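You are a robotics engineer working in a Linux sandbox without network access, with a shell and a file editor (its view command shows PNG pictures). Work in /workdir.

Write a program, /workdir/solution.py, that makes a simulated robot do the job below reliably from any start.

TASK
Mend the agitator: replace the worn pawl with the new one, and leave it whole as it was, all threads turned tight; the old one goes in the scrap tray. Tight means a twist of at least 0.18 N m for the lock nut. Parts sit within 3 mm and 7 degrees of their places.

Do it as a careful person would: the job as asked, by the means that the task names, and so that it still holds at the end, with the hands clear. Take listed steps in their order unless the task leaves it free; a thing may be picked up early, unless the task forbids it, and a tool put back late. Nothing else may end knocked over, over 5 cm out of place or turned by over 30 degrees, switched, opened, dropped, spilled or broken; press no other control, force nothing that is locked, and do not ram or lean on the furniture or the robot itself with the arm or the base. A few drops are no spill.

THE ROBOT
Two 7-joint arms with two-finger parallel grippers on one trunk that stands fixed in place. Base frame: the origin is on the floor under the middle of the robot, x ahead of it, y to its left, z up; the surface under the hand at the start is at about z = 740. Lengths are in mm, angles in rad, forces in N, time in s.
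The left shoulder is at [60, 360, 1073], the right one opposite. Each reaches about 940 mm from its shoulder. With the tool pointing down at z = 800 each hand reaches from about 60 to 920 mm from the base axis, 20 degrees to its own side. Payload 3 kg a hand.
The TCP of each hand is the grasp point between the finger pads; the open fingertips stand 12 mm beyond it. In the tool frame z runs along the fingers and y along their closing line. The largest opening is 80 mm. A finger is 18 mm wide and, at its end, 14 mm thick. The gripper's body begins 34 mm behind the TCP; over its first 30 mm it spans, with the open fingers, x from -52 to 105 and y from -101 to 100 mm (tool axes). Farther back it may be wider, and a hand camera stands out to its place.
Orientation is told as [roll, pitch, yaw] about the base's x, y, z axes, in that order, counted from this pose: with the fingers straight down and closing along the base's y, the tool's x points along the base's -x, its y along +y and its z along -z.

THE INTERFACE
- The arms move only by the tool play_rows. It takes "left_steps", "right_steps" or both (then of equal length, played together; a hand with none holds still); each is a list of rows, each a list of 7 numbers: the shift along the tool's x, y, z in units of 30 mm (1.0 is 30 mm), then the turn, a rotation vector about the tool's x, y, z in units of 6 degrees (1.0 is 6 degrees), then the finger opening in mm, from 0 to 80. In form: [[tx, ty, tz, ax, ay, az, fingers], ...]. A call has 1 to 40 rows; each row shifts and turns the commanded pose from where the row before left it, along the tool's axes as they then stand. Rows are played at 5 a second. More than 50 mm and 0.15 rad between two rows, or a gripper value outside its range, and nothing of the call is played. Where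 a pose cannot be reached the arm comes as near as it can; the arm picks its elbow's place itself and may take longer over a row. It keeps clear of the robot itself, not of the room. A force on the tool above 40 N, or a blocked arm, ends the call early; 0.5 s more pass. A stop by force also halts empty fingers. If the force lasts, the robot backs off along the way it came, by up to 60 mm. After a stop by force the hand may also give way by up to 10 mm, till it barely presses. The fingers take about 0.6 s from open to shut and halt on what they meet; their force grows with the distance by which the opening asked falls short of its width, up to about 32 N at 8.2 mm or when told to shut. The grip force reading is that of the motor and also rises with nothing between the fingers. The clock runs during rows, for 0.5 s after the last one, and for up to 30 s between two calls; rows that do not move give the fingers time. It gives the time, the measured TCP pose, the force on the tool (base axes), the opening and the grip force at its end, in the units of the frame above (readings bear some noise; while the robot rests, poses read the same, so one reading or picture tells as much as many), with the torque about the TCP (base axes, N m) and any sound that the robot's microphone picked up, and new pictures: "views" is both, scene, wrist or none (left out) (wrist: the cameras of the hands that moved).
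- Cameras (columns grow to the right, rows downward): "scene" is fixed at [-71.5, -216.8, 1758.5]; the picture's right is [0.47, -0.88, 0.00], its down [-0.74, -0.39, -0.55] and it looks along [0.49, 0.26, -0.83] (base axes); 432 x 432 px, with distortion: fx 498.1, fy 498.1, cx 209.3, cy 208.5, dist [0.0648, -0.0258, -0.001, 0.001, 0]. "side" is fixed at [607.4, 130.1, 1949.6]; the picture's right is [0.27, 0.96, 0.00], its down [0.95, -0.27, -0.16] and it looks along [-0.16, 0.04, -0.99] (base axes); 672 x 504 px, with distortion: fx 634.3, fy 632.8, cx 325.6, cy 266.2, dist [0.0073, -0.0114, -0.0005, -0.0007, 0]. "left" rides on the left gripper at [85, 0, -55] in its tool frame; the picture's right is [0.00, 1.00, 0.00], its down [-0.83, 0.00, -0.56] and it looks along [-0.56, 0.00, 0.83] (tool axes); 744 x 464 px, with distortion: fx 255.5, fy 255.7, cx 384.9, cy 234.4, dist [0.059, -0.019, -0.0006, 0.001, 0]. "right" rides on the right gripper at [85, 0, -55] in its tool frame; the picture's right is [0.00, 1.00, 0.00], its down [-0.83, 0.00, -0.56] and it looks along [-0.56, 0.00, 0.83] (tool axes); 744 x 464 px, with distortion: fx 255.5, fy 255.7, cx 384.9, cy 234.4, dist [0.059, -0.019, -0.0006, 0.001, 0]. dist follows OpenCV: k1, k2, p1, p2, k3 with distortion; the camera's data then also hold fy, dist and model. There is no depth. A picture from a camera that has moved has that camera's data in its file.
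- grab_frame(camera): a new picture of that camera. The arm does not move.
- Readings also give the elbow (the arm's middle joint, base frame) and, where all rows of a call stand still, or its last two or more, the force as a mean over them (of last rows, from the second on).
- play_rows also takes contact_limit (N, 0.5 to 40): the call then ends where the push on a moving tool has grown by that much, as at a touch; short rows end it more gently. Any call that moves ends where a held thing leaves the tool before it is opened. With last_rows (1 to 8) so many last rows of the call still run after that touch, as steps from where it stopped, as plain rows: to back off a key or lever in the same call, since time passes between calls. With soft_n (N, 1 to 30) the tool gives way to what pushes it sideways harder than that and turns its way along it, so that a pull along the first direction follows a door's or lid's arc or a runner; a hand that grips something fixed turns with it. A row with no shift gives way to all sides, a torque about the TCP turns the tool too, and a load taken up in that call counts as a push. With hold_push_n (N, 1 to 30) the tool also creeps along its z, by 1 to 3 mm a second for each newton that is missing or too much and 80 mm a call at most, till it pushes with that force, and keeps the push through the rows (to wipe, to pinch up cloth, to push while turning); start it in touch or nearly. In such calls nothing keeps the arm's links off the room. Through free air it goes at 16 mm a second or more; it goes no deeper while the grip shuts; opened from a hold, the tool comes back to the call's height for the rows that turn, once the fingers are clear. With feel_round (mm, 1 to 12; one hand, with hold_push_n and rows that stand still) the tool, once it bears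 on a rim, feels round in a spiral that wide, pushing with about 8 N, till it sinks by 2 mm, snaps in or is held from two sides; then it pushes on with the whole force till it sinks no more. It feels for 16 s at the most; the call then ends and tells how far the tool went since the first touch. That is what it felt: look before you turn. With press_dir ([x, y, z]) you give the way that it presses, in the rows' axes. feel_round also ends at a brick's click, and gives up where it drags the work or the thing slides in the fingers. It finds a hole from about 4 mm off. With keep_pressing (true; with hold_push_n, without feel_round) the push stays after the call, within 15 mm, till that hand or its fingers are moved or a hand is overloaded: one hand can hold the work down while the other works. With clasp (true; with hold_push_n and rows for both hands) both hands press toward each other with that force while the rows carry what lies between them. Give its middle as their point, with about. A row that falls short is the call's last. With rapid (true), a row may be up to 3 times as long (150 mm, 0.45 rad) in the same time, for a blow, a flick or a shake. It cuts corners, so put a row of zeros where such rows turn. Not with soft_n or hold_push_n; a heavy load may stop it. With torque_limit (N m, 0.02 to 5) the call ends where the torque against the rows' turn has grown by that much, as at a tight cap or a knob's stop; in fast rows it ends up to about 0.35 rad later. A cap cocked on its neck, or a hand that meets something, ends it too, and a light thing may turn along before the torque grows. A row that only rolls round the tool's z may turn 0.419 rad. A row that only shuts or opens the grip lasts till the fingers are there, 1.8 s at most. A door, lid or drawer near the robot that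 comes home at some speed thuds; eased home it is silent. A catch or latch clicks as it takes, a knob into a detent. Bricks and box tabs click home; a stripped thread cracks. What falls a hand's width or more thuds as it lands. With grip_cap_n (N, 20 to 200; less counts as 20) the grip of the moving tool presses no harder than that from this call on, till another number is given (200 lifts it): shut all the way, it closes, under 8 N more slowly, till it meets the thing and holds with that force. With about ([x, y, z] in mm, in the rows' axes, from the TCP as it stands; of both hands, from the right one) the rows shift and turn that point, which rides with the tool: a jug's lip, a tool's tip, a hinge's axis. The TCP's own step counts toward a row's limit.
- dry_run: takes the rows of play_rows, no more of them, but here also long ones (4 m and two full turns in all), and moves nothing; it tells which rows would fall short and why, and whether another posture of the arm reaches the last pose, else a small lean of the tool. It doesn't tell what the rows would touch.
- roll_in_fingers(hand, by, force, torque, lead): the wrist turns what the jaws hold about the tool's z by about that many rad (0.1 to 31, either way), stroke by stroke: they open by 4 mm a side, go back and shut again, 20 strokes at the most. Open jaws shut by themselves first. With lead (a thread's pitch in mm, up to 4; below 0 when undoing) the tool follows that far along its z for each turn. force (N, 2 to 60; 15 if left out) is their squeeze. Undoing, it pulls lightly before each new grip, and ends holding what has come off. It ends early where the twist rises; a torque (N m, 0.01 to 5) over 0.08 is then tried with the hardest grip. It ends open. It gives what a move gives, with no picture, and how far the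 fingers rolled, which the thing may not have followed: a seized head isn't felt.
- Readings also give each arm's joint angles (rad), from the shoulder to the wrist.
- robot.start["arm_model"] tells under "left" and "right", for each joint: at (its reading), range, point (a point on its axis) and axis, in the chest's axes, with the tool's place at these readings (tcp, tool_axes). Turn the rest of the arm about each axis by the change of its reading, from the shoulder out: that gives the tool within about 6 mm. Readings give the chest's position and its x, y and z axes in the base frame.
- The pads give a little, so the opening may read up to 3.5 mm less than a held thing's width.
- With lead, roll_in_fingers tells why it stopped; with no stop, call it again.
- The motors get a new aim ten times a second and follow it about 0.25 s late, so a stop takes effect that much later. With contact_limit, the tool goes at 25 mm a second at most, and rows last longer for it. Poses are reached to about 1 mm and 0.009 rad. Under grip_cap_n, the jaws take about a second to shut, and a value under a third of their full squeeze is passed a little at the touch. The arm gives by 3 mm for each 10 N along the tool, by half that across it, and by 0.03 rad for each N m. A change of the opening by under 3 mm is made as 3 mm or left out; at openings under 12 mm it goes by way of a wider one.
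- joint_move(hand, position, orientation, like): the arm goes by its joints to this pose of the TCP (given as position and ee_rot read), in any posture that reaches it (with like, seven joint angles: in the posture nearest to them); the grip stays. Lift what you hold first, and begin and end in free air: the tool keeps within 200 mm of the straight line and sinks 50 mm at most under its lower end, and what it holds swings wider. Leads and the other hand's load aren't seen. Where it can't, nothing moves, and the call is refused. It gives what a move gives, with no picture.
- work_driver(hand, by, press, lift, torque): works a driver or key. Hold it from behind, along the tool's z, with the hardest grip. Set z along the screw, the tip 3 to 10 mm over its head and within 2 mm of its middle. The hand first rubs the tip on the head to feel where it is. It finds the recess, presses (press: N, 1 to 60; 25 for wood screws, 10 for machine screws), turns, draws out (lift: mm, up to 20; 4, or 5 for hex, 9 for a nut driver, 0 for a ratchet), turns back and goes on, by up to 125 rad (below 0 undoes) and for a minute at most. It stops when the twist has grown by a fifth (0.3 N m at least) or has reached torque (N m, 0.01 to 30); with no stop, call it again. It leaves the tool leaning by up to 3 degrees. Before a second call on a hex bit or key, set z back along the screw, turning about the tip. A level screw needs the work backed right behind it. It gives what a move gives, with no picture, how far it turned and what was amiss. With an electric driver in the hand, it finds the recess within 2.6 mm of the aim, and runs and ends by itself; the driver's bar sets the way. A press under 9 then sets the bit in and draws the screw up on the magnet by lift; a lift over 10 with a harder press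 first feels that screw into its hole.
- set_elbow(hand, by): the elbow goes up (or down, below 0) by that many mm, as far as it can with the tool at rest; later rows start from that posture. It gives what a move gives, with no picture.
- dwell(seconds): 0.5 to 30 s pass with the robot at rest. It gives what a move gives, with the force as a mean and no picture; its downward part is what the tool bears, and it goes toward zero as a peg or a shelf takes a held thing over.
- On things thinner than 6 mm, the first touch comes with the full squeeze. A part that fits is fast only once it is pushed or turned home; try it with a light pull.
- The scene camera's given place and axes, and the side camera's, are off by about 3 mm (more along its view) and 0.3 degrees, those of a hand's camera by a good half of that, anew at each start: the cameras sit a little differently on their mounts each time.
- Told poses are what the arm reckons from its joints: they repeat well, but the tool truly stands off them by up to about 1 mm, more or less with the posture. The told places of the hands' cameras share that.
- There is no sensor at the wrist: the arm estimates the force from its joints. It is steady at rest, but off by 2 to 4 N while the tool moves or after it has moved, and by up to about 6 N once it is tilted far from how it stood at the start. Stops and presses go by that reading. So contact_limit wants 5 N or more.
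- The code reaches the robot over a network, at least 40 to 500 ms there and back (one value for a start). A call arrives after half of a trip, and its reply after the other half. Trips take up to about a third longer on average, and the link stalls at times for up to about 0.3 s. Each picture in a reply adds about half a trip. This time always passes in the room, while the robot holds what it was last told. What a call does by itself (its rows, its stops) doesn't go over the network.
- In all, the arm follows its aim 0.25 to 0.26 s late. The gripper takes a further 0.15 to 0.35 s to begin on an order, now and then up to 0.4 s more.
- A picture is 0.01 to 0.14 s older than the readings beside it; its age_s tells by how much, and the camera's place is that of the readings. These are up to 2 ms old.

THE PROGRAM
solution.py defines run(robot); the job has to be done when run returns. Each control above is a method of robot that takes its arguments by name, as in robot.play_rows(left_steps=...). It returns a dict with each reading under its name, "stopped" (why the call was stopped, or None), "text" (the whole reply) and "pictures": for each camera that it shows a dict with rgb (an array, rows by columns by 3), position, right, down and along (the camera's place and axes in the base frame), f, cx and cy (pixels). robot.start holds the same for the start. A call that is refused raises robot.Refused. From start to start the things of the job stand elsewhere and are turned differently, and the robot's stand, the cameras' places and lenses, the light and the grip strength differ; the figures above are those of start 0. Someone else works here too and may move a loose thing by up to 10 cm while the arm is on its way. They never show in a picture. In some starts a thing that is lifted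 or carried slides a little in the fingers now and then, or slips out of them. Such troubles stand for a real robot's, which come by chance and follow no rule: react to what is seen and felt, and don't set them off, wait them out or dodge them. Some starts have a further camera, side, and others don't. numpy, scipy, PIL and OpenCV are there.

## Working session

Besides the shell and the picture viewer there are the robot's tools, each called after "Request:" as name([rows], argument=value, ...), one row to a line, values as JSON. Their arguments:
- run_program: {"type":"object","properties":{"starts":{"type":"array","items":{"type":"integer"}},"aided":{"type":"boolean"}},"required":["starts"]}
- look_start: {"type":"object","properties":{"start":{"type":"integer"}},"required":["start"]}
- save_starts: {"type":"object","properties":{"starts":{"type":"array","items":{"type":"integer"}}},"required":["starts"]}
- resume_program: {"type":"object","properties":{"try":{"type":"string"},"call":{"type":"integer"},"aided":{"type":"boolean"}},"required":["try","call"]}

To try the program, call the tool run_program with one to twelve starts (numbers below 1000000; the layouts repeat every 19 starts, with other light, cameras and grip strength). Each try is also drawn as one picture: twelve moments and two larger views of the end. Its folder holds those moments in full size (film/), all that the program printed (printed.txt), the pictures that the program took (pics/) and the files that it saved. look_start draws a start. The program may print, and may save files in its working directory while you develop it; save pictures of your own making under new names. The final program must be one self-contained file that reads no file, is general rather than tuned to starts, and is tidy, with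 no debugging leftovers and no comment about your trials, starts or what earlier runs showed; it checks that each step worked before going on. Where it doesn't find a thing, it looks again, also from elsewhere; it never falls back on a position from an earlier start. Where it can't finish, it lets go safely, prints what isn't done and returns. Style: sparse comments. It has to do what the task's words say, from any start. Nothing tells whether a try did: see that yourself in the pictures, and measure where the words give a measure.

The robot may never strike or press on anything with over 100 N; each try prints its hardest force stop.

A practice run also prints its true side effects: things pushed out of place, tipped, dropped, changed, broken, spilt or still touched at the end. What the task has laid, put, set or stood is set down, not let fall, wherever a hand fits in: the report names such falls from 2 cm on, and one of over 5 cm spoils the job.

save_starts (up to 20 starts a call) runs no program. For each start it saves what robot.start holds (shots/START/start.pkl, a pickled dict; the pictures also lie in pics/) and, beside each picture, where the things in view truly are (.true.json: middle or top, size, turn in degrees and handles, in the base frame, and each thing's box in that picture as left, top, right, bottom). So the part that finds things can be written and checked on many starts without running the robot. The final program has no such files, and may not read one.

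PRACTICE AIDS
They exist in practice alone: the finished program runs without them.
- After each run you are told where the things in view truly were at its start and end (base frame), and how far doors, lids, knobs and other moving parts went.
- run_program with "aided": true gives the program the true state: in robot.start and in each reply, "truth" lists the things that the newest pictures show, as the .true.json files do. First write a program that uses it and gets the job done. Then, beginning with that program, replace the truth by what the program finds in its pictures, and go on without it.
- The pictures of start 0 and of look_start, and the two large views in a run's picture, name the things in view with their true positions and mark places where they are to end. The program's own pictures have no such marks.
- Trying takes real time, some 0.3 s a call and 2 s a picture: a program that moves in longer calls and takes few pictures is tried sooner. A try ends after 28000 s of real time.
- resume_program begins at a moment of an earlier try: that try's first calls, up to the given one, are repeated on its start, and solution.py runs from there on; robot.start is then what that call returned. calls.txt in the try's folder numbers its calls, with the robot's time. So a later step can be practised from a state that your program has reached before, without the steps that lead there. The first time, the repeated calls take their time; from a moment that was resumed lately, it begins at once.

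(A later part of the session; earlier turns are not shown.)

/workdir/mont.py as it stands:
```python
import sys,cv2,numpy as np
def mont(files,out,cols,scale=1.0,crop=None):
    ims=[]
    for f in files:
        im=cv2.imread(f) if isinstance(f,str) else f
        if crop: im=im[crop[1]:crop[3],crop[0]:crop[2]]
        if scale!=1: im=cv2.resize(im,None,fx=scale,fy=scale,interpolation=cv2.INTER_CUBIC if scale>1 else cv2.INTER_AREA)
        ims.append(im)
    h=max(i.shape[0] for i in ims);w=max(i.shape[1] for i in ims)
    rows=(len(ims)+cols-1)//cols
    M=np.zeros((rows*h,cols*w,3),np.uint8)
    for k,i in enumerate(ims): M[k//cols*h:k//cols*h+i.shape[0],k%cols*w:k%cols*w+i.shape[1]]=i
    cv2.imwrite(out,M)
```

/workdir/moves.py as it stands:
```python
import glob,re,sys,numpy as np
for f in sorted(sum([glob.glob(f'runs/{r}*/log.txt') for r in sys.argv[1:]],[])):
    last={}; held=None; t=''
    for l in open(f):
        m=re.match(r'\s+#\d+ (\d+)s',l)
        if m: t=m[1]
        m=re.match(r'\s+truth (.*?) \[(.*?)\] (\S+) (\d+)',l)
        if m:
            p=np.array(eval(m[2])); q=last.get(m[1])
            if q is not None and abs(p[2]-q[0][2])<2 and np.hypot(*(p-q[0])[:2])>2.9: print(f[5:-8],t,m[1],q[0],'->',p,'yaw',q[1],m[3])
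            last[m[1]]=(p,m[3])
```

```bash
cd /workdir && cat src/d_kin.py src/e_arm.py src/f_hands.py
```

```text
class Kinematics:
    """The arm's chain, used to choose postures and to judge reach."""

    def __init__(self, start, side):
        model = start["arm_model"][side]
        chest = np.array(start["chest axes"], float).T
        origin = np.array(start["chest position"], float)
        self.zero = np.array(model["at"], float)
        self.low, self.high = np.array(model["range"], float).T
        self.points = np.array(model["point"], float) @ chest.T + origin
        self.axes = np.array(model["axis"], float) @ chest.T
        self.axes /= np.linalg.norm(self.axes, axis=1)[:, None]
        self.tcp = chest @ model["tcp"] + origin
        self.tool = chest @ np.array(model["tool_axes"], float).T
        self.shoulder = self.points[0]

    def forward(self, q):
        turns = Rotation.from_rotvec(self.axes * (q - self.zero)[:, None]).as_matrix()
        rot, shift = np.eye(3), np.zeros(3)
        points, axes = np.empty((7, 3)), np.empty((7, 3))
        for i in range(7):
            points[i], axes[i] = rot @ self.points[i] + shift, rot @ self.axes[i]
            shift = shift + rot @ (self.points[i] - turns[i] @ self.points[i])
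            rot = rot @ turns[i]
        return rot @ self.tcp + shift, rot @ self.tool, points, axes

    def descend(self, q, position, axes):
        for _ in range(60):
            tcp, tool, points, joint_axes = self.forward(q)
            error = np.r_[(position - tcp) / 400, Rotation.from_matrix(axes @ tool.T).as_rotvec()]
            if norm(error) < 1e-3:
                return q
            jacobian = np.c_[np.cross(joint_axes, tcp - points) / 400, joint_axes].T
            step = jacobian.T @ np.linalg.solve(jacobian @ jacobian.T + 2e-3 * np.eye(6), error)
            q = np.clip(q + step / max(1.0, np.abs(step).max() / 0.4), self.low, self.high)
        return None

    def ease(self, q):
        """How far a posture is from joint limits and from the stretched arm, in rad."""
        return float(min((q - self.low).min(), (self.high - q).min(), q[3] - 0.47))

    def solve(self, position, axes):
        """An elbow-up posture for the pose and its ease; (None, -1) if there is none."""
        best, best_score = None, -np.inf
        reach = position - self.shoulder
        bearing = np.arctan2(reach[1], reach[0])
        swing = np.sign(self.axes[0, 2])
        roll = swing * (bearing - np.radians(yaw_of(axes)))
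        roll = (roll - self.low[6] + 0.25) % (2 * np.pi) + self.low[6] - 0.25
        for spread in (0.0, -0.5, 0.5):
            seed = [swing * bearing - spread, 0.3, spread, 1.9, 0.0, 0.9, roll]
            q = self.descend(np.clip(seed, self.low, self.high), position, axes)
            if q is not None:
                score = min(self.ease(q), 0.4) - 0.1 * abs(q[2]) - 0.05 * abs(q[4])
                if score > best_score:
                    best, best_score = q, score
        return (None, -1.0) if best is None else (best, self.ease(best))

    def forearm(self, q):
        """Points along the underside of the forearm."""
        points = self.forward(q)[2]
        return np.linspace(points[3], points[5], 12) - 55 * UP


class Arm:
    """Moves one hand in the base frame and keeps track of its commanded pose and its load."""

    def __init__(self, robot, side):
        self.robot, self.side = robot, side
        self.chain = Kinematics(robot.start, side)
        self.home = np.array([380.0, 520.0 if side == "left" else -520.0, 1150.0])
        self.opening = 80.0
        self.load = self.load_offset = self.load_axes = self.load_width = None
        self.mount, self.table_colour, self.calibrated = CAMERA.copy(), None, False
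        self.read(robot.start)
        self.resync()
        self.first_view = self.view()

    def read(self, reply):
        self.reply = reply
        self.position = np.array(reply[f"{self.side}_position"], float)
        self.axes = Rotation.from_euler("xyz", reply[f"{self.side}_ee_rot"]).as_matrix() @ TOOL_DOWN
        self.width = reply[f"{self.side}_gripper_width"]
        self.force = np.array(reply[f"{self.side}_force"], float)
        self.joints = np.array(reply[f"{self.side}_joint angles"], float)
        if self.load and (self.width < 0.5 * self.load_width or "left the tool" in (reply["stopped"] or "")):
            part, self.load = self.load, None
            part.place, part.centre = "lost", self.position + self.axes @ self.load_offset
            self.resync()
            raise Dropped(self, part)
        return reply

    def resync(self):
        self.aim, self.aim_axes = self.position.copy(), self.axes.copy()

    def heard(self, sound):
        return any(line.startswith("heard") and sound in line for line in self.reply["text"].splitlines())

    def view(self):
        """The picture of the last reply; the open fingers in it tell how the camera is mounted."""
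        view = View(self.reply["pictures"][self.side], self.position + self.axes @ self.mount, self.table_colour)
        self.table_colour = view.table_colour
        if not self.calibrated and self.width > 79.5:
            shift, match = fit_outline([view], lambda change: [
                ("dark", self.position + (PAD * [1, side, 1] - change) @ self.axes.T) for side in (1, -1)],
                (2, 2, 2), reach=12, convex=False)
            if match > 0.7:
                self.mount, self.calibrated = CAMERA + shift, True
                view.origin = self.position + self.axes @ self.mount
        half = self.width / 2
        for side in (1, -1):
            pad = np.r_[box((-10, 10), (half - 1, half + 15), (13,)), box((-10, 10), (half - 1, half + 19), (-6,))]
            link = np.r_[box((-11, 11), (half + 6, half + 19), (-5,)), box((-11, 11), (half + 4, half + 45), (-45,))]
            for points in (pad, link):
                view.hide(self.position + points * [1, side, 1] @ self.axes.T)
        return view

    def look(self):
        self.play([self.still()], views="wrist")
        return self.view()

    def load_points(self):
        return self.load_offset + self.load.points @ self.load_axes.T

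    def points(self, position, axes):
        """Points on the hand and its load at a pose."""
        points = hand_points(self.load_width if self.load else max(self.opening, self.width))
        if self.load:
            inner = [self.load_offset + self.load.points[::2] * [share, share, 1] @ self.load_axes.T for share in (1, 0.5, 0)]
            points = np.concatenate([points, *inner])
        return position + points @ axes.T

    def high_point(self, position, axes):
        """A point high over a position, drawn in toward the shoulder if that is out of reach."""
        for share in np.arange(0, 0.4, 0.04):
            point = at(position + share * (self.chain.shoulder - position), max(HIGH, position[2]))
            if self.chain.solve(point, axes)[1] > 0.12:
                return point
        return at(position, max(HIGH, position[2]))

    def wrist_yaw(self, position, axes):
        """The hand's yaw, counted so that the wrist never has to turn past its end."""
        reach = position - self.chain.shoulder
        middle = np.degrees(np.arctan2(reach[1], reach[0])) - 45
        return middle + wrap(yaw_of(axes) - middle)

    def path(self, start, end, step, spin):
        """Evenly spaced poses along a straight line, without the first."""
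        (here, here_axes), (there, there_axes) = start, end
        yaw = self.wrist_yaw(there, there_axes) - self.wrist_yaw(here, here_axes)
        if angle_between(here_axes, there_axes) < 10:
            yaw = wrap(yaw)
        tilt = Rotation.from_matrix(here_axes.T @ turn("z", -yaw) @ there_axes).as_rotvec()
        count = int(np.ceil(max(1.0, norm(there - here) / step, (abs(yaw) + np.degrees(norm(tilt))) / spin)))
        return [(here + share * (there - here), turn("z", share * yaw) @ here_axes @ Rotation.from_rotvec(share * tilt).as_matrix())
                for share in np.arange(1, count + 1) / count]

    def rows(self, poses):
        rows = []
        for (here, here_axes), (there, there_axes) in zip([(self.aim, self.aim_axes)] + poses, poses):
            twist = Rotation.from_matrix(here_axes.T @ there_axes).as_rotvec(degrees=True)
            rows.append([float(value) for value in (*here_axes.T @ (there - here) / 30, *twist / 6, self.opening)])
        return rows

    def still(self):
        return [0.0] * 6 + [self.opening]

    def play(self, rows, **options):
        return self.read(self.robot.play_rows(**{f"{self.side}_steps": rows}, **options))

    def can_follow(self, corners):
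        poses = []
        for start, end in zip([(self.aim, self.aim_axes)] + corners, corners):
            poses += self.path(start, end, 150, 30)
        reply = self.robot.dry_run(**{f"{self.side}_steps": self.rows(poses)})
        return "fall short" not in reply["text"]

    def move(self, position, axes=None, step=35.0, **options):
        """Go in a straight line; True if the move ran to its end."""
        position = np.array(position, float)
        axes = self.aim_axes if axes is None else axes
        rows = self.rows(self.path((self.aim, self.aim_axes), (position, axes), min(step, 28 if self.load else 45), 8.0))
        for first in range(0, len(rows), 40):
            if self.play(rows[first:first + 40], **options)["stopped"]:
                self.resync()
                return False
        if norm(self.position - position) > 3 or angle_between(self.axes, axes) > 2:
            self.resync()
            return False
        # The aim is not reported, so its estimate is drawn toward the readings.
        drift = Rotation.from_matrix(axes.T @ self.axes).as_rotvec()
        self.aim = position + 0.5 * (self.position - position)
        self.aim_axes = axes @ Rotation.from_rotvec(0.5 * drift).as_matrix()
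        return True

    def go(self, position, axes=None, **options):
        """A move through free air, which has to arrive."""
        axes = self.aim_axes if axes is None else axes
        if self.move(position, axes, **options):
            return
        stopped = self.reply["stopped"]
        self.fingers(self.opening)
        if stopped or not self.move(position, axes, **options):
            raise Failed(f"the {self.side} hand could not get to {np.round(position)}")

    def settle(self, position, axes):
        """Arrive precisely; the arm ignores steps under a millimetre, so it retries from above."""
        self.go(position, axes, step=12)
        for _ in range(3):
            if apart(self.position, position) <= 0.5 and angle_between(self.axes, axes) < 0.6:
                return
            self.go(position + 3 * UP, axes)
            self.go(position, axes)

    def lower(self, target, axes, step=3.0):
        """Go down to a touch a little past the target; gives the height left over it."""
        for _ in range(3):
            before = self.position[2]
            arrived = self.move(target - 4 * UP, axes, step=step, contact_limit=6)
            if arrived or self.position[2] < target[2] + 1.5 or before - self.position[2] < 1.0:
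                break
        return float(self.position[2] - target[2])

    def swing(self, position, axes):
        """Go by the joints, into a good posture for the pose."""
        posture, _ = self.chain.solve(position, axes)
        if posture is None:
            raise Failed(f"the {self.side} arm has no posture for {np.round(position)}")
        angles = Rotation.from_matrix(axes @ TOOL_DOWN).as_euler("xyz")
        self.read(self.robot.joint_move(hand=self.side, position=position.tolist(), orientation=angles.tolist(),
                                        like=posture.tolist()))
        self.resync()

    def fingers(self, opening):
        self.opening = float(opening)
        if opening > 0:
            self.load = None
        self.play([self.still()] * 2)

    def press_down(self, newtons, rows=5, **options):
        self.play([self.still()] * rows, hold_push_n=newtons, press_dir=(self.aim_axes.T @ -UP).tolist(), **options)
        self.resync()

    def roll(self, **options):
        """Turn the nut stroke by stroke; gives why that stopped."""
        self.load = None
        self.read(self.robot.roll_in_fingers(hand=self.side, **options))
        self.resync()
        self.opening = float(np.clip(self.width, 0, 80))
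        return self.reply["stopped"] or ""


@dataclass
class Grip:
    """A way to take a part; rise is the height of the TCP over the part's middle."""

    arm: Arm
    part: Part
    yaw: float
    lean: float
    rise: float
    cost: float = 0.0

    @property
    def axes(self):
        return hand_pose(self.yaw, self.lean)

    @property
    def position(self):
        back = 2.5 * np.sign(self.lean) if abs(self.lean) > 25 else 0.0
        return self.part.centre + self.rise * UP + back * heading(self.yaw)

    @property
    def width(self):
        return self.part.grip_width or float(np.ptp(self.part.body() @ self.axes[:, 1]))

    @property
    def opening(self):
        return min(80.0, self.width + (16 if self.lean < -25 else 24))

    def lookouts(self):
        """Where the hand looks from: high up, with the camera over the part, and just over it."""
        hover = self.position + 135 * UP + (25 + 1.3 * self.lean) * heading(self.yaw)
        over = self.part.top - self.axes @ [68.0, 0.0, 50.0]
        near = at(self.position, max(self.part.top[2] + 32, self.position[2] + 28))
        if abs(self.lean) > 25:
            return [hover, near]
        return [over, near] if self.part.place == "seat" else [hover, over, near]


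class Hands:
    """Moving, looking, taking and setting down, with both arms."""

    def __init__(self, robot, parts):
        self.robot = robot
        self.arms = self.left, self.right = Arm(robot, "left"), Arm(robot, "right")
        self.room = Room(parts)

    def rate(self, arm, positions, axes, points, skip=(), agitator=True):
        """Room round the hand and ease of the arm, each the least over the positions."""
        room = min(self.room.clearance(position + points @ axes.T, skip, agitator) for position in positions)
        ease = np.inf
        for position in positions:
            if room < 2 or ease < 0:
                return room, -1.0
            posture, here = arm.chain.solve(position, axes)
            ease = min(ease, here)
            if posture is not None:
                room = min(room, self.room.clearance(arm.chain.forearm(posture), skip))
        return room, ease

    def best_grip(self, grips, least_room=3.0, least_ease=0.08):
        best, best_score = None, -np.inf
        for grip in sorted(grips, key=lambda grip: grip.cost):
            if 2 - grip.cost <= best_score:
                break
            room, ease = self.rate(grip.arm, [grip.position] + grip.lookouts(), grip.axes, hand_points(grip.opening),
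                                   [grip.part], grip.part.place != "seat")
            score = min(room / 25, 1) + min(ease / 0.4, 1) - grip.cost
            if room >= least_room and ease >= least_ease and score > best_score:
                best, best_score = grip, score
        return best

    def route(self, arm, goal, axes):
        """Corners of the lowest clear way: up, across and down."""
        start = arm.aim, arm.aim_axes
        poses = [start] + arm.path(start, (goal, axes), 15, 8)
        points = np.array([arm.points(at(position, 0), pose) for position, pose in poses])
        heights = [(first, last) for first in np.arange(arm.aim[2], max(HIGH, arm.aim[2]) + 50, 20)
                   for last in np.arange(goal[2], max(HIGH, goal[2]) + 50, 20)]
        for first, last in sorted(heights, key=sum):
            lifted = points + np.linspace(first, last, len(poses))[:, None, None] * UP
            if self.room.clearance(lifted.reshape(-1, 3)) >= 15:
                break
        corners = [(at(arm.aim, first), arm.aim_axes)] if first > arm.aim[2] else []
        corners += [(at(goal, last), axes)] if last > goal[2] else []
        return corners + [(goal, axes)]

    def follow(self, arm, corners):
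        for position, axes in corners:
            arm.go(position, axes)

    def rise(self, arm):
        if arm.aim[2] < HIGH - 5:
            self.follow(arm, self.route(arm, arm.high_point(arm.aim, arm.aim_axes), arm.aim_axes))

    def go_home(self, arm):
        if norm(arm.position - arm.home) > 20:
            self.rise(arm)
            arm.swing(arm.home, hand_pose())

    def travel(self, arm, goal, axes):
        self.go_home(self.right if arm is self.left else self.left)
        corners = self.route(arm, goal, axes)
        new_posture = abs(lean_of(axes) - lean_of(arm.axes)) > 25 and not arm.load
        if new_posture or not arm.can_follow(corners):
            self.rise(arm)
            arm.swing(arm.high_point(goal, axes), axes)
            corners = self.route(arm, goal, axes)
        self.follow(arm, corners)

    def scan(self, view, arm=None):
        """Follow the things on the table in a picture; gives those that it shows."""
        view = copy.copy(view)
        view.hidden = view.hidden.copy()
        view.hide(self.room.axis + rings((112, 14), (58, 150), (20, SHAFT_TOP - TABLE)))
        if arm and arm.load:
            view.hide(arm.position + (arm.load_offset + 1.3 * (arm.load_points() - arm.load_offset)) @ arm.axes.T)
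        seen = [part for part in self.room.parts if part.place in ("table", "lost") and part.track(view)]
        self.room.mark(view)
        return seen

    def look(self, arm):
        view = arm.look()
        view.seen = self.scan(view, arm)
        return view

    def search(self, part):
        """Look for a part from one place after another."""
        last = self.room.axis + [0, -200, 0] if part.centre is None else part.centre
        part.place = "lost"
        stands = [(last, yaw) for yaw in (0, -90, 90)]
        stands += [(self.room.axis + shift, 0) for shift in ([-120, -260, 0], [-120, 260, 0], [140, -300, 0], [-150, 0, 0])]
        for number, (point, yaw) in enumerate(stands):
            position, axes = at(point, TABLE + 270), hand_pose(yaw)
            arm = max(self.arms, key=lambda arm: arm.chain.solve(position, axes)[1])
            if arm.load or arm.chain.solve(position, axes)[1] < 0.1:
                continue
            if self.room.clearance(arm.points(position, axes)) < 20:
                position = at(point, HIGH)
            self.travel(arm, position, axes)
            self.look(arm)
            if number == 2 and part.place == "lost":
                self.scan(View(self.robot.grab_frame(camera="scene")["pictures"]["scene"]))
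            if part.place != "lost":
                return
        raise Failed(f"the {part.name} could not be found")

    def close_on(self, grip):
        """Go down from the last lookout and take the part; False if the fingers don't find it."""
        arm, part = grip.arm, grip.part
        arm.settle(grip.position + 8 * UP, grip.axes)
        if not arm.move(grip.position, grip.axes, step=3, contact_limit=6):
            arm.move(grip.position, grip.axes, step=3, contact_limit=6)
        if arm.position[2] < grip.position[2] + 3:
            arm.fingers(0)
            if abs(arm.width + 0.8 - grip.width) < 3:
                self.hold(arm, part)
                return True
            arm.fingers(grip.opening)
        arm.go(grip.lookouts()[-1], grip.axes)
        return False

    def hold(self, arm, part):
        arm.load, arm.load_width, part.place = part, arm.width, "hand"
        arm.load_offset = arm.axes.T @ (part.centre - arm.position) * [1, 0, 1]
        arm.load_axes = arm.aim_axes.T @ part.axes

    def standing_pose(self, arm, spot, axes, level=TABLE):
        """Where the TCP is when the load stands on a spot."""
        return at(spot - axes @ arm.load_offset, level - (arm.load_points() @ axes.T)[:, 2].min())

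    def can_stand(self, arm, spot, axes, level=TABLE, skip=(), least_room=15.0, least_ease=0.25):
        position = self.standing_pose(arm, spot, axes, level)
        points = np.r_[hand_points(min(80, arm.load_width + 24)), arm.load_points()]
        room, ease = self.rate(arm, [position, position + 135 * UP], axes, points, skip)
        return room >= least_room and ease >= least_ease

    def put_on_table(self, arm, poses, near, suits=lambda spot, axes: True):
        """Stand the load on a free spot, with the hand in one of the poses."""
        for _ in range(3):
            plans = ((spot, axes) for least_ease in (0.3, 0.1) for spot in self.room.free_spots(arm.load, near)[:150]
                     for axes in poses if self.can_stand(arm, spot, axes, least_ease=least_ease) and suits(spot, axes))
            spot, axes = next(plans, (None, None))
            if spot is None:
                break
            self.travel(arm, self.standing_pose(arm, spot, axes) + 45 * UP, axes)
            self.look(arm)
            if self.can_stand(arm, spot, axes, least_room=8, least_ease=0):
                return self.set_down(arm, spot, axes)
        raise Failed(f"there is no free place for the {arm.load.name}")

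    def set_down(self, arm, spot, axes, level=TABLE):
        part, target = arm.load, self.standing_pose(arm, spot, axes, level)
        arm.lower(target, axes, step=4)
        part.centre = at(arm.position + arm.axes @ arm.load_offset, level + part.half_height)
        part.yaw = float(np.degrees(np.arctan2(*(arm.axes @ arm.load_axes @ part.rest.T)[1::-1, 0])))
        part.place, part.doubt = "table", 2.0
        arm.fingers(min(80, arm.load_width + (24 if level == TABLE else 10)))
        arm.go(at(arm.aim, max(part.top[2] + 32, arm.aim[2] + 28)), step=15)
```

```bash
cd /workdir && cat src/g_job.py; cat dev.py; cat build.sh why.sh
```

```text
class Job(Hands):
    """The repair, step by step."""

    def __init__(self, robot):
        pawl = np.r_[box((-6, 5.6), (-11, 11), (-6.5, 8.5)), box((-4.7, 4.3), (-9.7, 9.7), (-8.5,))]
        self.cap = Part("cap", "blue", rings((28.6, 30.3), (27.8, -30.3)), seat=211.3, grip_width=58)
        self.nut = Part("lock nut", "black", rings((15.2, 8), (15.2, -2), (7, -8)), seat=197, grip_width=30)
        self.auger = Part("auger", "white", rings((25, 46), (28, 40), (53, -8), (55, -32), (42, -46)), seat=143, grip_width=56)
        self.retainer = Part("retainer", "black", rings((11, 10), (28, -5), (28, -10)), seat=137, grip_width=22)
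        self.worn = Part("worn pawl", "brown", pawl, seat=118.5)
        self.new = Part("new pawl", "orange", pawl, seat=118.5, place="lost")
        self.tray = Part("scrap tray", "red", np.r_[box((-60, 60), (-39, 39), (-14, 14)),
                                                    box((-54, 54), (-45, 45), (-14, 14))], place="lost")
        self.stack = [self.cap, self.nut, self.auger, self.retainer]
        self.holds = {self.cap: (0, 13.5), self.nut: (0, 6), self.auger: (0, 40), self.retainer: (43, 11.5)}
        self.seats, self.seat_poses = {}, {}
        self.pawl_arm = None
        super().__init__(robot, self.stack + [self.worn, self.new, self.tray])

    def steps(self):
        yield "find the agitator, the new pawl and the tray", self.survey
        for part in self.stack:
            yield f"take off the {part.name}", lambda part=part: self.take_off(part)
        yield "find the worn pawl", self.find_worn
        yield "put the worn pawl in the scrap tray", self.scrap_worn
        yield "fit the new pawl", self.fit_new
        for part in reversed(self.stack):
            yield f"refit the {part.name}", lambda part=part: self.put_back(part)

    def carry_out(self, step):
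        for _ in range(5):
            try:
                return step()
            except Dropped as drop:
                print(f"Picking up again: {drop}.")
                self.recover(drop.arm, drop.part)
        raise Failed("parts keep slipping out of the fingers")

    def recover(self, arm, part):
        """Get clear of a part that has slipped and find where it came to rest."""
        arm.fingers(min(80, arm.load_width + 10))
        arm.go(arm.aim + 40 * UP, step=8)
        self.search(part)

    # Looking

    def first_views(self):
        yield from (arm.first_view for arm in self.arms)
        yield from (View(picture) for name, picture in self.robot.start["pictures"].items() if name in ("scene", "side"))
        for x, y in ((600, 250), (450, 100), (650, 50), (450, 400)):
            self.left.swing(np.array([x, y, HIGH + 80]), hand_pose())
            yield self.left.look()

    def survey(self):
        arm, cap = self.left, self.cap
        level = cap.seat - cap.half_height
        self.go_home(self.right)
        for view in self.first_views():
            for _ in range(3):
                found = cap.sightings(view, level)
                if not found or cap.centre is not None and apart(found[0][1], cap.centre) < 10:
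                    break
                cap.centre = found[0][1]
                arm.swing(at(cap.centre, HIGH), hand_pose())
                view = arm.look()
            if found:
                break
            cap.centre = None
        else:
            raise Failed("the agitator could not be found")
        cap.centre = found[0][1]
        bearing = np.degrees(np.arctan2(*(cap.centre - arm.chain.shoulder)[1::-1]))
        views = []
        for yaw in (95, 5, -85, -175):
            arm.go(at(cap.centre, cap.top[2] + 50), hand_pose(bearing + yaw))
            views.append(arm.look())
        if not self.measure(cap, views):
            raise Failed("the cap could not be measured")
        for each in [self.left.first_view, self.right.first_view, view] + views:
            self.scan(each)
        for part in (self.new, self.tray):
            if part.place == "lost":
                self.search(part)

    def marks(self, part, shift=(0.0, 0.0, 0.0), twist=0.0):
        """The outlines by which a part is measured: pairs of paint and points."""
        centre = part.centre + shift
        if part.place != "seat":
            if part is self.auger:
                return [("dark", centre + rings((4.8, 46)))]
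            return [(part.paint, part.body(shift, twist))]
        if part in (self.cap, self.nut):
            return [("blue" if part is self.cap else "dark", part.body(shift))]
        if part is self.new:
            return [("orange", part.body(shift, twist).clip([-np.inf, -np.inf, TABLE + 115], np.inf))]
        base = centre - (part.seat - TABLE) * UP
        if part is self.auger:
            return [("light", base + rings((108.7, 12), count=64))]
        carrier = rings((37.6, 115), (37.6, 100), count=48)
        if part is self.retainer:
            return [("dark", base + carrier)]
        base = base - PAWL_CIRCLE * heading(part.yaw + twist)
        pawl = box((PAWL_CIRCLE - 6, PAWL_CIRCLE + 5.6), (-11, 11), (115, 127))
        return [("dark", base + carrier)] + [("orange", base + pawl @ turn("z", part.yaw + twist + yaw).T)
                                             for yaw in (90, 180, 270)]

    def measure(self, part, views, lift=1.0):
        """Fit a part's place to close views; lift is the doubt about its height."""
        before = part.centre
        part.centre = at(before, part.seat if part.place == "seat" else TABLE + part.half_height)
        part.centre = part.centre + best_shift(views[:1], self.marks(part), 12)
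        change, match = fit_outline(views, lambda change: self.marks(part, change[:3], change[3]),
                                    (3, 3, lift, 0.01 if part.round_body else 8))
        if match < 0.45:
            part.centre = before
            return False
        part.centre, part.yaw, part.doubt = part.centre + change[:3], part.yaw + change[3], 1.0
        if part.place == "seat" and part is self.auger and apart(part.centre, before) < 3:
            part.centre = before
        elif part.place == "seat" and part in self.stack:
            self.room.axis = at(part.centre, TABLE)
            for other in self.stack:
                if other.place == "seat" and other is not part:
                    other.centre = at(part.centre, other.seat + part.centre[2] - part.seat)
        return True

    def find_teeth(self, view):
        """Turn the new pawl's yaw toward its teeth, which ripple one long edge of its top."""
        pawl, along = self.new, np.linspace(-9.5, 9.5, 39)
        wave = np.hanning(43)[2:-2] * np.exp(2j * np.pi * along / 4.4)
        ripples = []
        for side in (1, -1):
            pixels = view.project(pawl.centre + box(side * np.array([4.4, 5.0, 5.6]), along, (8.5,)) @ pawl.axes.T)
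            lines = np.array([view.sample(paint, pixels) for paint in ("orange", "light")]).reshape(6, -1)
            ripples.append(np.abs((lines - lines.mean(axis=1, keepdims=True)) @ wave).sum())
        pawl.facing_known = max(ripples) > 2 * min(ripples)
        if ripples[1] > ripples[0]:
            pawl.yaw = wrap(pawl.yaw + 180)

    def inspect(self, grip):
        """Come down over a part, looking; False if it is not where the grip expects it."""
        arm, part = grip.arm, grip.part
        planned, views = part.centre, []
        arm.opening = grip.opening
        for number in range(len(grip.lookouts())):
            if number:
                arm.go(grip.lookouts()[number], grip.axes)
            else:
                self.travel(arm, grip.lookouts()[0], grip.axes)
            views.append(self.look(arm))
            if apart(part.centre, planned) > 20:
                return False
        if not self.measure(part, views[-2:]):
            if part.place == "table":
                self.search(part)
            return False
        if part is self.new and not part.facing_known and abs(grip.lean) < 25:
            self.find_teeth(views[-2])
        error = 0.0 if part.round_body else wrap(part.yaw - grip.yaw, 90)
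        grip.yaw += error
        return abs(error) < 20 and abs(arm.opening - grip.opening) < 4

    def take(self, part, grips):
        for _ in range(5):
            if part.place == "lost":
                self.search(part)
            grip = self.best_grip(grips())
            if grip is None:
                raise Failed(f"no hand can get at the {part.name}")
            if self.inspect(grip) and self.close_on(grip):
                return grip
        raise Failed(f"the {part.name} could not be gripped")

    # Taking apart

    def round_grips(self, part, liked):
        lean, rise = self.holds[part]
        return [Grip(self.left, part, liked + yaw, lean, rise, abs(yaw) / 400) for yaw in range(-180, 180, 30)]

    def take_off(self, part):
        part.parked_yaw = 90 if part is self.retainer else 0
        if part.place == "table" and apart(part.centre, self.room.axis) > 180 + part.radius:
            return
        grip = self.take(part, lambda: self.round_grips(part, part.parked_yaw))
        arm = grip.arm
        if part not in self.seats:
            self.seats[part], self.seat_poses[part] = part.centre, grip.axes
            if part is self.nut:
                self.unscrew(arm)
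            start = arm.aim
            arm.go(start + 20 * UP, step=2)
            arm.go(at(start, max(start[2] + 30, SHAFT_TOP + 15 - (arm.load_points() @ arm.axes.T)[:, 2].min())), step=8)
        poses = [hand_pose(grip.yaw + yaw, grip.lean) for yaw in (0, -45, 45, -90, 90)]
        self.put_on_table(arm, poses, self.room.axis + [-40, 260, 0])
        part.parked_yaw = yaw_of(arm.axes)

    def unscrew(self, arm):
        offset = arm.load_offset
        for stroke in range(7):
            if "come off" in arm.roll(by=-20, force=30, lead=-1.25, **({} if stroke else {"torque": 1.0})):
                break
        else:
            raise Failed("the lock nut does not come off")
        arm.fingers(0)
        if abs(arm.width + 0.8 - self.nut.grip_width) > 3:
            raise Failed("the lock nut is not in the fingers")
        self.nut.centre = arm.position + offset[2] * arm.axes[:, 2]
        arm.aim_axes = arm.axes
        self.hold(arm, self.nut)

    # The pawls

    def find_worn(self):
        arm, axis = self.left, self.room.axis
        for yaw in (0, -45, 45):
            self.travel(arm, at(axis + 60 * heading(yaw), TABLE + 250), hand_pose(yaw))
            view = self.look(arm)
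            pixels = view.project(axis + rings((PAWL_CIRCLE, 127), count=360))
            orange, brown = (ndimage.uniform_filter1d(view.sample(paint, pixels), 45, mode="wrap") for paint in ("orange", "brown"))
            sound = np.array([np.roll(orange, -quarter) for quarter in (90, 180, 270)])
            pocket = int(np.argmax(sound.sum(axis=0) - orange))
            if np.median(sound[:, pocket]) > max(0.5, 2 * orange[pocket]) and brown[pocket] > 0.2:
                self.worn.yaw = float(pocket)
                self.worn.centre = at(axis + PAWL_CIRCLE * heading(pocket), self.worn.seat)
                return
        raise Failed("no worn pawl is to be seen in the carrier")

    def pocket_grip(self, arm, pawl, cost=0.0):
        """The grip that fits beside the shaft: by the pawl's ends, leaning over its teeth."""
        return Grip(arm, pawl, wrap(pawl.yaw + 180), -35, 13.5, cost)

    def upright_grips(self, pawl, arms):
        return [Grip(arm, pawl, wrap(pawl.yaw + yaw), lean, 6.5 + 0.15 * abs(lean),
                     abs(lean) / 50 + abs(wrap(pawl.yaw + yaw)) / 600 + 0.2 * (arm is not self.pawl_arm))
                for arm in arms for yaw in range(0, 360, 90) for lean in (0, -20, 20)]

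    def tray_pose(self, arm):
        yaws = sorted(range(-180, 180, 20), key=lambda yaw: abs(wrap(yaw - self.tray.yaw - 90, 180)) + 0.4 * abs(yaw))
        poses = (hand_pose(yaw, lean) for least_ease in (0.3, 0.1) for lean in (0, -20) for yaw in yaws
                 if self.can_stand(arm, self.tray.centre, hand_pose(yaw, lean), TRAY_FLOOR, [self.tray], 10, least_ease))
        return next(poses, None)

    def scrap_worn(self):
        def grips():
            reach = [arm.chain.solve(self.tray.top + 100 * UP, hand_pose(0, -20))[1] > 0.1 for arm in self.arms]
            if self.worn.place != "seat":
                return self.upright_grips(self.worn, [arm for arm, near in zip(self.arms, reach) if near] or self.arms)
            return [self.pocket_grip(arm, self.worn, 0 if near else 0.7) for arm, near in zip(self.arms, reach)]

        grip = self.take(self.worn, grips)
        arm = grip.arm
        if self.pawl_arm is None:
            self.pawl_arm, self.seats[self.new], self.seat_poses[self.new] = arm, self.worn.centre, grip.axes
        arm.go(arm.aim + 18 * UP, step=2)
        for _ in range(5):
            axes = self.tray_pose(arm)
            if axes is None:
                arm = self.hand_over(arm)
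                continue
            planned = self.tray.centre
            for height in (130, 45):
                self.travel(arm, self.standing_pose(arm, planned, axes, TRAY_FLOOR) + height * UP, axes)
                view = self.look(arm)
                floor = view.project(at(planned, TRAY_FLOOR) + rings((26, 0)))
                if apart(self.tray.centre, planned) > 12 or np.median(view.sample("red", floor[view.shows(floor)])) < 0.4:
                    break
            else:
                self.set_down(arm, self.tray.centre, axes, TRAY_FLOOR)
                self.worn.place = "tray"
                return
        raise Failed("the scrap tray could not be reached")

    def hand_over(self, arm):
        """Stand the worn pawl where the other arm can take it, and take it."""
        other = self.right if arm is self.left else self.left
        poses = [turn("z", yaw) @ arm.axes for yaw in (0, -30, 30)]
        self.put_on_table(arm, poses, self.room.axis + [-60, -230, 0],
                          lambda spot, axes: self.best_grip(self.upright_grips(self.imagine(arm, spot, axes), [other])))
        return self.take(self.worn, lambda: self.upright_grips(self.worn, [other])).arm

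    def imagine(self, arm, spot, axes):
        """A copy of the load as it would stand on a spot."""
        part = copy.copy(arm.load)
        part.centre, part.place = at(spot, TABLE + part.half_height), "table"
        part.yaw = float(np.degrees(np.arctan2(*(axes @ arm.load_axes)[1::-1, 0])))
        return part

    def fetch_new(self):
        """Get the new pawl into the pocket grip, turning it on the table first if need be."""
        pawl = self.new

        def direct(part):
            return part.facing_known and self.best_grip([self.pocket_grip(self.pawl_arm, part)], 10, 0.2)

        for _ in range(8):
            if pawl.place == "lost":
                self.search(pawl)
            grip = direct(pawl) or self.best_grip(self.upright_grips(pawl, self.arms))
            if grip is None:
                break
            if not self.inspect(grip) or not pawl.facing_known:
                continue
            if grip.lean < -25:
                if self.close_on(grip):
                    return
            elif not direct(pawl) and self.close_on(grip):
                arm, wanted = grip.arm, yaw_of(self.seat_poses[pawl]) + 180
                poses = [turn("z", wanted + slack - pawl.yaw) @ grip.axes for slack in (0, -30, 30)]
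                side = 1 if self.pawl_arm is self.left else -1
                self.put_on_table(arm, poses, self.room.axis + [20, 230 * side, 0],
                                  lambda spot, axes: direct(self.imagine(arm, spot, axes)))
        raise Failed("the new pawl could not be gripped")

    def fit_new(self):
        arm, pawl = self.pawl_arm, self.new
        self.fetch_new()
        axes = self.seat_poses[pawl]
        self.insert(arm, pawl, axes, 14)
        arm.fingers(38)
        pawl.place, pawl.centre, pawl.yaw = "seat", self.seats[pawl], wrap(yaw_of(axes) + 180)
        views = []
        for position in self.pocket_grip(arm, pawl).lookouts()[::-1]:
            arm.go(position, axes, step=15)
            views.append(self.look(arm))
        if not self.measure(pawl, views[::-1], 3) or norm(pawl.centre - self.seats[pawl]) > 2.5:
            raise Failed("the new pawl does not sit in its pocket")

    # Building up

    def insert(self, arm, part, axes, clear, short=0.0):
        """Lower the load from a height over its seat, feeling for the way in where it sticks."""
        target = self.seats[part] - axes @ arm.load_offset
        self.travel(arm, target + (clear + 10) * UP, axes)
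        self.look(arm)
        for _ in range(3):
            arm.settle(target + clear * UP, axes)
            for _ in range(3):
                if arm.lower(target + short * UP, axes) < 1.5:
                    return
                before = arm.position[2]
                arm.press_down(10, feel_round=4)
                if arm.position[2] < target[2] + short + 1.5:
                    return
                if arm.position[2] > before - 1.5:
                    break
                target = at(arm.position, target[2])
            arm.go(at(arm.aim, target[2] + clear), step=5)
            target = self.seats[part] - axes @ arm.load_offset
        raise Failed(f"the {part.name} does not go into its place")

    def put_back(self, part):
        grip = self.take(part, lambda: self.round_grips(part, part.parked_yaw))
        arm, axes = grip.arm, self.seat_poses[part]
        clear = SHAFT_TOP + 10 - (part.seat - part.half_height)
        if part is self.cap:
            self.press_cap(arm, axes)
        elif part is self.nut:
            self.insert(arm, part, axes, clear, short=8)
            self.screw_on(arm)
        else:
            self.insert(arm, part, axes, clear)
        arm.fingers(grip.opening)
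        part.place, part.centre = "seat", self.seats[part]
        grip.yaw = yaw_of(arm.axes)
        views = []
        for position in grip.lookouts()[::-1]:
            arm.go(position, grip.axes, step=15)
            views.append(self.look(arm))
        if part in (self.cap, self.nut):
            if not self.measure(part, views[::-1], 3) or norm(part.centre - self.seats[part]) > 2.0:
                raise Failed(f"the {part.name} does not sit in its place")

    def screw_on(self, arm):
        for _ in range(7):
            if "twist" in arm.roll(by=25, force=20, lead=1.25, torque=0.3):
                return
        raise Failed("the lock nut does not get tight")

    def press_cap(self, arm, axes):
        target = self.seats[self.cap] - axes @ arm.load_offset
        self.travel(arm, target + 55 * UP, axes)
        self.look(arm)
        arm.settle(target + 42 * UP, axes)
        arm.lower(target, axes)
        for newtons in (22, 30):
            arm.press_down(newtons, rows=10)
            if arm.heard("snap"):
                return
        raise Failed("the cap does not snap home")

    def withdraw(self):
        """Stand whatever is held on the table and take both hands away."""
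        for arm in self.arms:
            if arm.load:
                arm.go(at(arm.aim, HIGH), step=8)
                self.put_on_table(arm, [arm.axes], arm.position)
            elif arm.width < 79:
                arm.fingers(min(80, arm.width + 12))
        for arm in self.arms:
            self.go_home(arm)


def run(robot):
    job = Job(robot)
    steps = list(job.steps())
    try:
        while steps:
            job.carry_out(steps[0][1])
            steps.pop(0)
    except (Failed, robot.Refused) as reason:
        print(f"Stopped: {reason}.")
        print("Not done: " + "; ".join(name for name, _ in steps) + ".")
    else:
        print("The agitator is mended.")
    try:
        job.withdraw()
    except (Failed, robot.Refused) as reason:
        print(f"The hands are not clear: {reason}.")


# ---- development logging ----
import pickle, traceback, time, os
np.set_printoptions(suppress=True, precision=1, linewidth=220)
LOG = open('log.txt', 'w')
def log(*a): print(*a, file=LOG, flush=True)
TRUTH, COUNT, JOB, NOW = {}, [0], [None], [0]
NAMES = {'cap': 'softener cap', 'lock nut': 'lock nut', 'auger': 'agitator auger', 'retainer': 'pawl retainer', 'worn pawl': 'worn pawl', 'new pawl': 'new pawl', 'scrap tray': 'scrap tray'}
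def extra(r): return ' | '.join(l for l in r['text'].split('\n') if l and not l.startswith(('left_', 'right_', 'chest', 't:', 'left joints', 'right joints', 'head pan', 'taken')))
def note(r):
    for t in r.get('truth') or []:
        if 'centre' not in t or t['name'] == 'ratchet pawl': continue
        k = (t['centre'], t['yaw'], t['tilt'])
        if TRUTH.get(t['name']) != k: log('      truth', t['name'], *k)
        TRUTH[t['name']] = k
class Spy:
    def __init__(s, robot): s.r = robot; s.start = robot.start; s.Refused = robot.Refused; s.n = 0
    def __getattr__(s, name):
        def call(**kw):
            s.n += 1
            r = getattr(s.r, name)(**kw)
            side = kw.get('hand') or ('left' if 'left_steps' in kw else 'right')
            opts = {k: v for k, v in kw.items() if k not in ('left_steps', 'right_steps', 'hand', 'like', 'position', 'orientation', 'press_dir')}
            if name == 'dry_run':
                if 'fall short' in r['text']: log(f'  #{s.n} DRY', r['text'][:160])
            elif f'{side}_position' in r:
                NOW[0] = r['t']; R = Rotation.from_euler('xyz', r[f'{side}_ee_rot']).as_matrix() @ TOOL_DOWN
                log(f'  #{s.n} {r["t"]:.0f}s {side[0]} {name[:4]} {np.array(r[side+"_position"])} y{yaw_of(R):.0f} l{lean_of(R):.0f} w{r[side+"_gripper_width"]} F{np.array(r[side+"_force"])} q{np.array(r[side+"_joint angles"])}', opts or '', extra(r)[:230])
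            if r.get('pictures'): note(r)
            return r
        return call
_look = Arm.look
def look(s):
    v = _look(s); COUNT[0] += 1; pic = dict(s.reply['pictures'][s.side]); pic['png'] = cv2.imencode('.png', pic.pop('rgb'))[1]
    v.number = COUNT[0]
    load = s.load and dict(name=s.load.name, offset=s.load_offset, axes=s.load_axes)
    parts = {p.name: (p.place, p.centre, p.yaw, p.rest) for p in JOB[0].room.parts}
    pickle.dump(dict(pic=pic, side=s.side, p=s.position, R=s.axes, w=s.width, mount=s.mount, table=s.table_colour, truth=dict(TRUTH), load=load, parts=parts, axis=JOB[0].room.axis), open(f'{COUNT[0]:03d}.pkl', 'wb'))
    m = ''
    if s.load and NAMES[s.load.name] in TRUTH:
        t = TRUTH[NAMES[s.load.name]]; m = f'inhand err {s.axes.T @ (np.array(t[0]) - s.position) - s.load_offset} tilt {t[2]}'
    log(f'    pic {COUNT[0]}', m)
    return v
Arm.look = look
_fit = fit_outline
LAST = [None]
def fit_outline(*a, **k):
    LAST[0] = _fit(*a, **k); return LAST[0]
def wrapm(cls, name, show):
    f = getattr(cls, name)
    def g(s, *a, **k):
        t = time.process_time()
        try: r = f(s, *a, **k)
        except Exception as e:
            log('!!', name, type(e).__name__, e); raise
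        m = show(s, a, r)
        if m is not None: log(f'* {name}', m, f'({time.process_time()-t:.1f}cpu)')
        return r
    setattr(cls, name, g)
def versus(p):
    t = TRUTH.get(NAMES[p.name])
    return f'{p.name} {p.place} {p.centre} yaw {p.yaw:.0f}' + (f' ERR {p.centre - t[0]} {wrap(p.yaw - t[1]):.0f}' if t and p.centre is not None else '')
wrapm(Job, 'measure', lambda s, a, r: f'{r} pics {[getattr(v,"number",0) for v in a[1]]} match {LAST[0][1]:.2f} ' + versus(a[0]))
wrapm(Job, 'find_teeth', lambda s, a, r: f'{s.new.facing_known} ' + versus(s.new))
wrapm(Job, 'inspect', lambda s, a, r: f'{r} {a[0].arm.side} yaw {a[0].yaw:.0f} lean {a[0].lean} ' + versus(a[0].part))
wrapm(Job, 'close_on', lambda s, a, r: f'{r} {a[0].arm.load_offset}')
for n in ('survey', 'find_worn', 'scrap_worn', 'fit_new', 'take_off', 'put_back', 'withdraw', 'search', 'hand_over', 'put_on_table', 'insert', 'recover'):
    wrapm(Job, n, lambda s, a, r: f'DONE {[x.name for x in a if isinstance(x, Part)]} t={NOW[0]}')
_track = Part.track
def track(s, view):
    old = s.centre; r = _track(s, view)
    if s.centre is not old and (old is None or apart(old, s.centre) > 6): log('* track', versus(s))
    return r
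Part.track = track
_init = Job.__init__
def init(s, robot):
    JOB[0] = s; note(robot.start); _init(s, robot); log('mounts', s.left.mount, s.right.mount, s.left.calibrated, s.right.calibrated)
Job.__init__ = init
_run = run
def run(robot):
    try: _run(Spy(robot))
    except Exception:
        log(traceback.format_exc()); print('CRASH', traceback.format_exc()[-400:])
#!/bin/sh
cd /workdir; cat src/*.py > final.py; cat final.py dev.py $1 > solution.py; python -m py_compile solution.py && wc -l final.py
#!/bin/sh
# why.sh run start [before] [after] [match number]
f=$(ls -d /workdir/runs/$1_start$2)/log.txt
n=$(grep -n '^!!' $f | sed -n "${5:-1}p" | cut -d: -f1)
sed -n "$((n-${3:-8})),$((n+${4:-0}))p" $f | sed 's/; the commanded pose.*//; s/the force on the tool changed by as much as was asked/TOUCH/; s/  */ /g' | cut -c1-${W:-250}
```

```bash
cd /workdir && cat cases.py ov.py drops.py; python moves.py 020 | cut -c1-200 | head -30; ls runs | tail -30 | tr '\n' ' '
```

```text
from ov import *
import re
NAMES = {'cap': 'softener cap', 'lock nut': 'lock nut', 'auger': 'agitator auger', 'retainer': 'pawl retainer', 'worn pawl': 'worn pawl', 'new pawl': 'new pawl'}
CASES=[]
for f in sorted(glob.glob('/workdir/runs/020*/log.txt')):
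    run=f.split('/')[-2]
    for l in open(f):
        m=re.match(r'DROP (.*?) +r=.*R=(\d+) rel=\[(.*)\] tilt=(\d+) pics (\d+)',l)
        if m and int(m[2])<330 and float(m[3].split()[2])>0 and os.path.exists(f[:-7]+f'{int(m[5])+4:03d}.pkl'): CASES.append((run+'/',m[1],int(m[4]),int(m[5])))
if __name__=='__main__':
    ims=[]
    for run,name,tilt,n in sorted(CASES,key=lambda c:c[1:3]):
        if name not in sys.argv[1:]: continue
        for k in (3,):
            v=V(run,n+k); t=v.d['truth'][NAMES[name]]; c=np.array(t[0])
            h={'cap':50,'auger':70,'retainer':40}.get(name,25)
            if not v.shows(v.project(c)): continue
            im=cv2.resize(draw(v,[c+box((0,),(0,),(0,))],half=h,s=2,gamma=.7),(240,240),interpolation=cv2.INTER_CUBIC); cv2.putText(im,f'{run[9:]}{n} t{tilt}',(3,16),0,.55,(0,255,255),1); ims.append(im)
    mont(ims,'v/a.png',6,1)
import pickle,os,glob,sys
exec(open('/workdir/final.py').read())
from mont import mont
np.set_printoptions(precision=2,suppress=True,linewidth=200)
class FakeArm(Arm):
    def __init__(s,d):
        s.side=d['side']; s.position=d['p']; s.axes=d['R']; s.width=d['w']; s.mount=d['mount']; s.table_colour=d['table']; s.calibrated=True; s.load=None
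        pic=dict(d['pic']); pic['rgb']=cv2.imdecode(pic['png'],1); s.reply={'pictures':{s.side:pic}}
def V(run,n):
    d=pickle.load(open((f'/workdir/runs/{run}' if os.path.isdir(f'/workdir/runs/{run}') else glob.glob(f'/workdir/runs/{run}*')[0])+f'/{n:03d}.pkl','rb')); a=FakeArm(d); v=a.view(); v.d=d; v.arm=a; v.rgb=a.reply['pictures'][a.side]['rgb']; return v
class R0: start=pickle.load(open('/workdir/shots/0/start.pkl','rb'))
def job(v):
    j=Job(R0); j.room.axis=v.d['axis']
    for p in j.room.parts: p.place,p.centre,p.yaw,p.rest=v.d['parts'][p.name]
    return j
def draw(v,bodies,half=60,s=3,c=None,gamma=.7):
    im=v.rgb[:,:,::-1].copy(); im=(255*(im/255)**gamma).astype(np.uint8)
    im=cv2.resize(im,None,fx=s,fy=s,interpolation=cv2.INTER_CUBIC)
    for b in bodies: cv2.polylines(im,[(((v.silhouette(b)+.5)*s-.5)*8).round().astype(np.int32)],True,(255,0,255),1,cv2.LINE_AA,3)
    u,w=(v.project(np.concatenate(bodies).mean(0) if c is None else c)*s).astype(int); im=cv2.copyMakeBorder(im,half*s,half*s,half*s,half*s,0)
    return im[w:w+2*half*s,u:u+2*half*s]
def sheet(run,ns,out='v/a.png',cols=3,scale=.6):
    ims=[]
    for n in ns:
        im=V(run,n).rgb[:,:,::-1].copy(); cv2.putText(im,str(n),(6,26),0,.9,(0,255,255),2); ims.append(im)
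    mont(ims,out,cols,scale)


def drop_one(job, arm, part, rng, bearing):
    r = rng.choice([4, 15, 30, 50, 70, 90, 140]); d = heading(bearing)
    name = NAMES[part.name]; z = arm.aim[2]; w = min(80., arm.load_width + 25)
    start = arm.aim.copy(); arm.load = None
    if r < 20:
        arm.go(start + r * d); arm.fingers(w)
    else:
        lead = (r - 20) % 28
        if lead > 2: arm.go(start + lead * d)
        rows = arm.rows(arm.path((arm.aim, arm.aim_axes), (arm.aim + 167 * d, arm.aim_axes), 28, 8))
        for k, row in enumerate(rows):
            if k >= (r - 20) // 28: row[6] = w
        arm.opening = w; arm.play(rows); arm.resync()
    part.place = 'tray'
    arm.opening = 80.; job.robot.dwell(seconds=3)
    TRUTH.pop(name, None)
    arm.go(at(arm.aim, HIGH))
    first = COUNT[0] + 1
    for yaw in (0, -90, 90):
        try: arm.go(at(job.room.axis + [-40, 0, 0] + 40 * heading(yaw), HIGH), hand_pose(yaw)); arm.look()
        except Failed: pass
    if name not in TRUTH: job.robot.grab_frame(camera='scene')
    t = TRUTH.get(name)
    if t:
        rel = np.array(t[0]) - job.room.axis
        log(f'DROP {part.name:10} r={r:3} from z={z-740:.0f} -> R={np.hypot(*rel[:2]):.0f} rel={rel} tilt={t[2]} pics {first}')
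        try:
            if np.hypot(*rel[:2]) < 330 and rel[2] > 0:
                for yaw in (0, 90):
                    arm.go(at(np.array(t[0]) + 50 * heading(yaw), TABLE + 290), hand_pose(yaw)); arm.look()
        except Failed: pass
    else: log(f'DROP {part.name:10} r={r:3} from z={z-740:.0f} -> unseen pics {first}')
    arm.go(at(arm.aim, HIGH))
    return t

def run(robot):
    try:
        job = Job(Spy(robot)); rng = np.random.default_rng(int(abs(robot.start['left_position'][0] * 1000 + robot.start['right_position'][1] * 10)))
        job.survey()
        for part in job.stack:
            for _ in range(3):
                grip = job.take(part, lambda: job.round_grips(part, 90 if part is job.retainer else 0)); arm = grip.arm
                if part is job.nut and not _: job.unscrew(arm)
                start = arm.aim
                arm.go(start + 20 * UP, step=2)
                arm.go(at(start, max(start[2] + 30, SHAFT_TOP + 20 - (arm.load_points() @ arm.axes.T)[:, 2].min())), step=8)
                t = drop_one(job, arm, part, rng, rng.uniform(70, 140))
                if not t or apart(t[0], job.room.axis) > 25 or t[0][2] < 860: break
                part.place = 'seat'; part.seat = t[0][2]
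        for yaw in (180, 90, 270):
            pawl = job.worn; pawl.yaw = yaw; pawl.place = 'seat'; pawl.centre = at(job.room.axis + 26 * heading(yaw), pawl.seat)
            arm = job.left
            if yaw != 180: break
            for arm in (job.right, job.left):
                grip = job.best_grip([job.pocket_grip(arm, pawl)])
                if grip: break
            arm.opening = 38.; job.travel(arm, grip.lookouts()[0], grip.axes); arm.go(grip.lookouts()[1]); job.close_on(grip)
            arm.go(arm.aim + 24 * UP, step=2)
            drop_one(job, arm, pawl, rng, rng.uniform(150, 230))
        pawl = job.new
        grip = job.take(pawl, lambda: job.upright_grips(pawl, job.arms)); arm = grip.arm
        job.travel(arm, at(job.room.axis + [-60, -150, 0], 885), grip.axes)
        drop_one(job, arm, pawl, rng, 270)
    except Exception:
        log(traceback.format_exc()); print('CRASH', traceback.format_exc()[-100:])
020_start11 508 new pawl [ 461. -107.  748.] -> [551.  15. 748.] yaw -176.0 179.0
020_start15 280 softener cap [528. 364. 770.] -> [506. 366. 770.] yaw -73.0 -90.0
020_start17 296 softener cap [441. 363. 769.] -> [309. 395. 769.] yaw -146.0 175.0
020_start2 328 softener cap [701. 559. 770.] -> [702. 571. 770.] yaw -36.0 -37.0
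020_start21 51 softener cap [333. 930.  29.] -> [316. 975.  29.] yaw -70.0 110.0
020_start3 283 softener cap [456. 424. 769.] -> [381. 468. 769.] yaw -176.0 -27.0
020_start6 462 new pawl [580. 107. 748.] -> [553. 106. 748.] yaw -48.0 -39.0
016_start0 017_start4 018_start16 018_start5 018_start6 018_start9 019_start0 019_start1 019_start10 019_start13 019_start14 019_start16 019_start18 019_start2 019_start3 019_start7 019_start8 019_start9 020_start11 020_start12 020_start13 020_start15 020_start17 020_start2 020_start21 020_start22 020_start23 020_start3 020_start4 020_start6 
```

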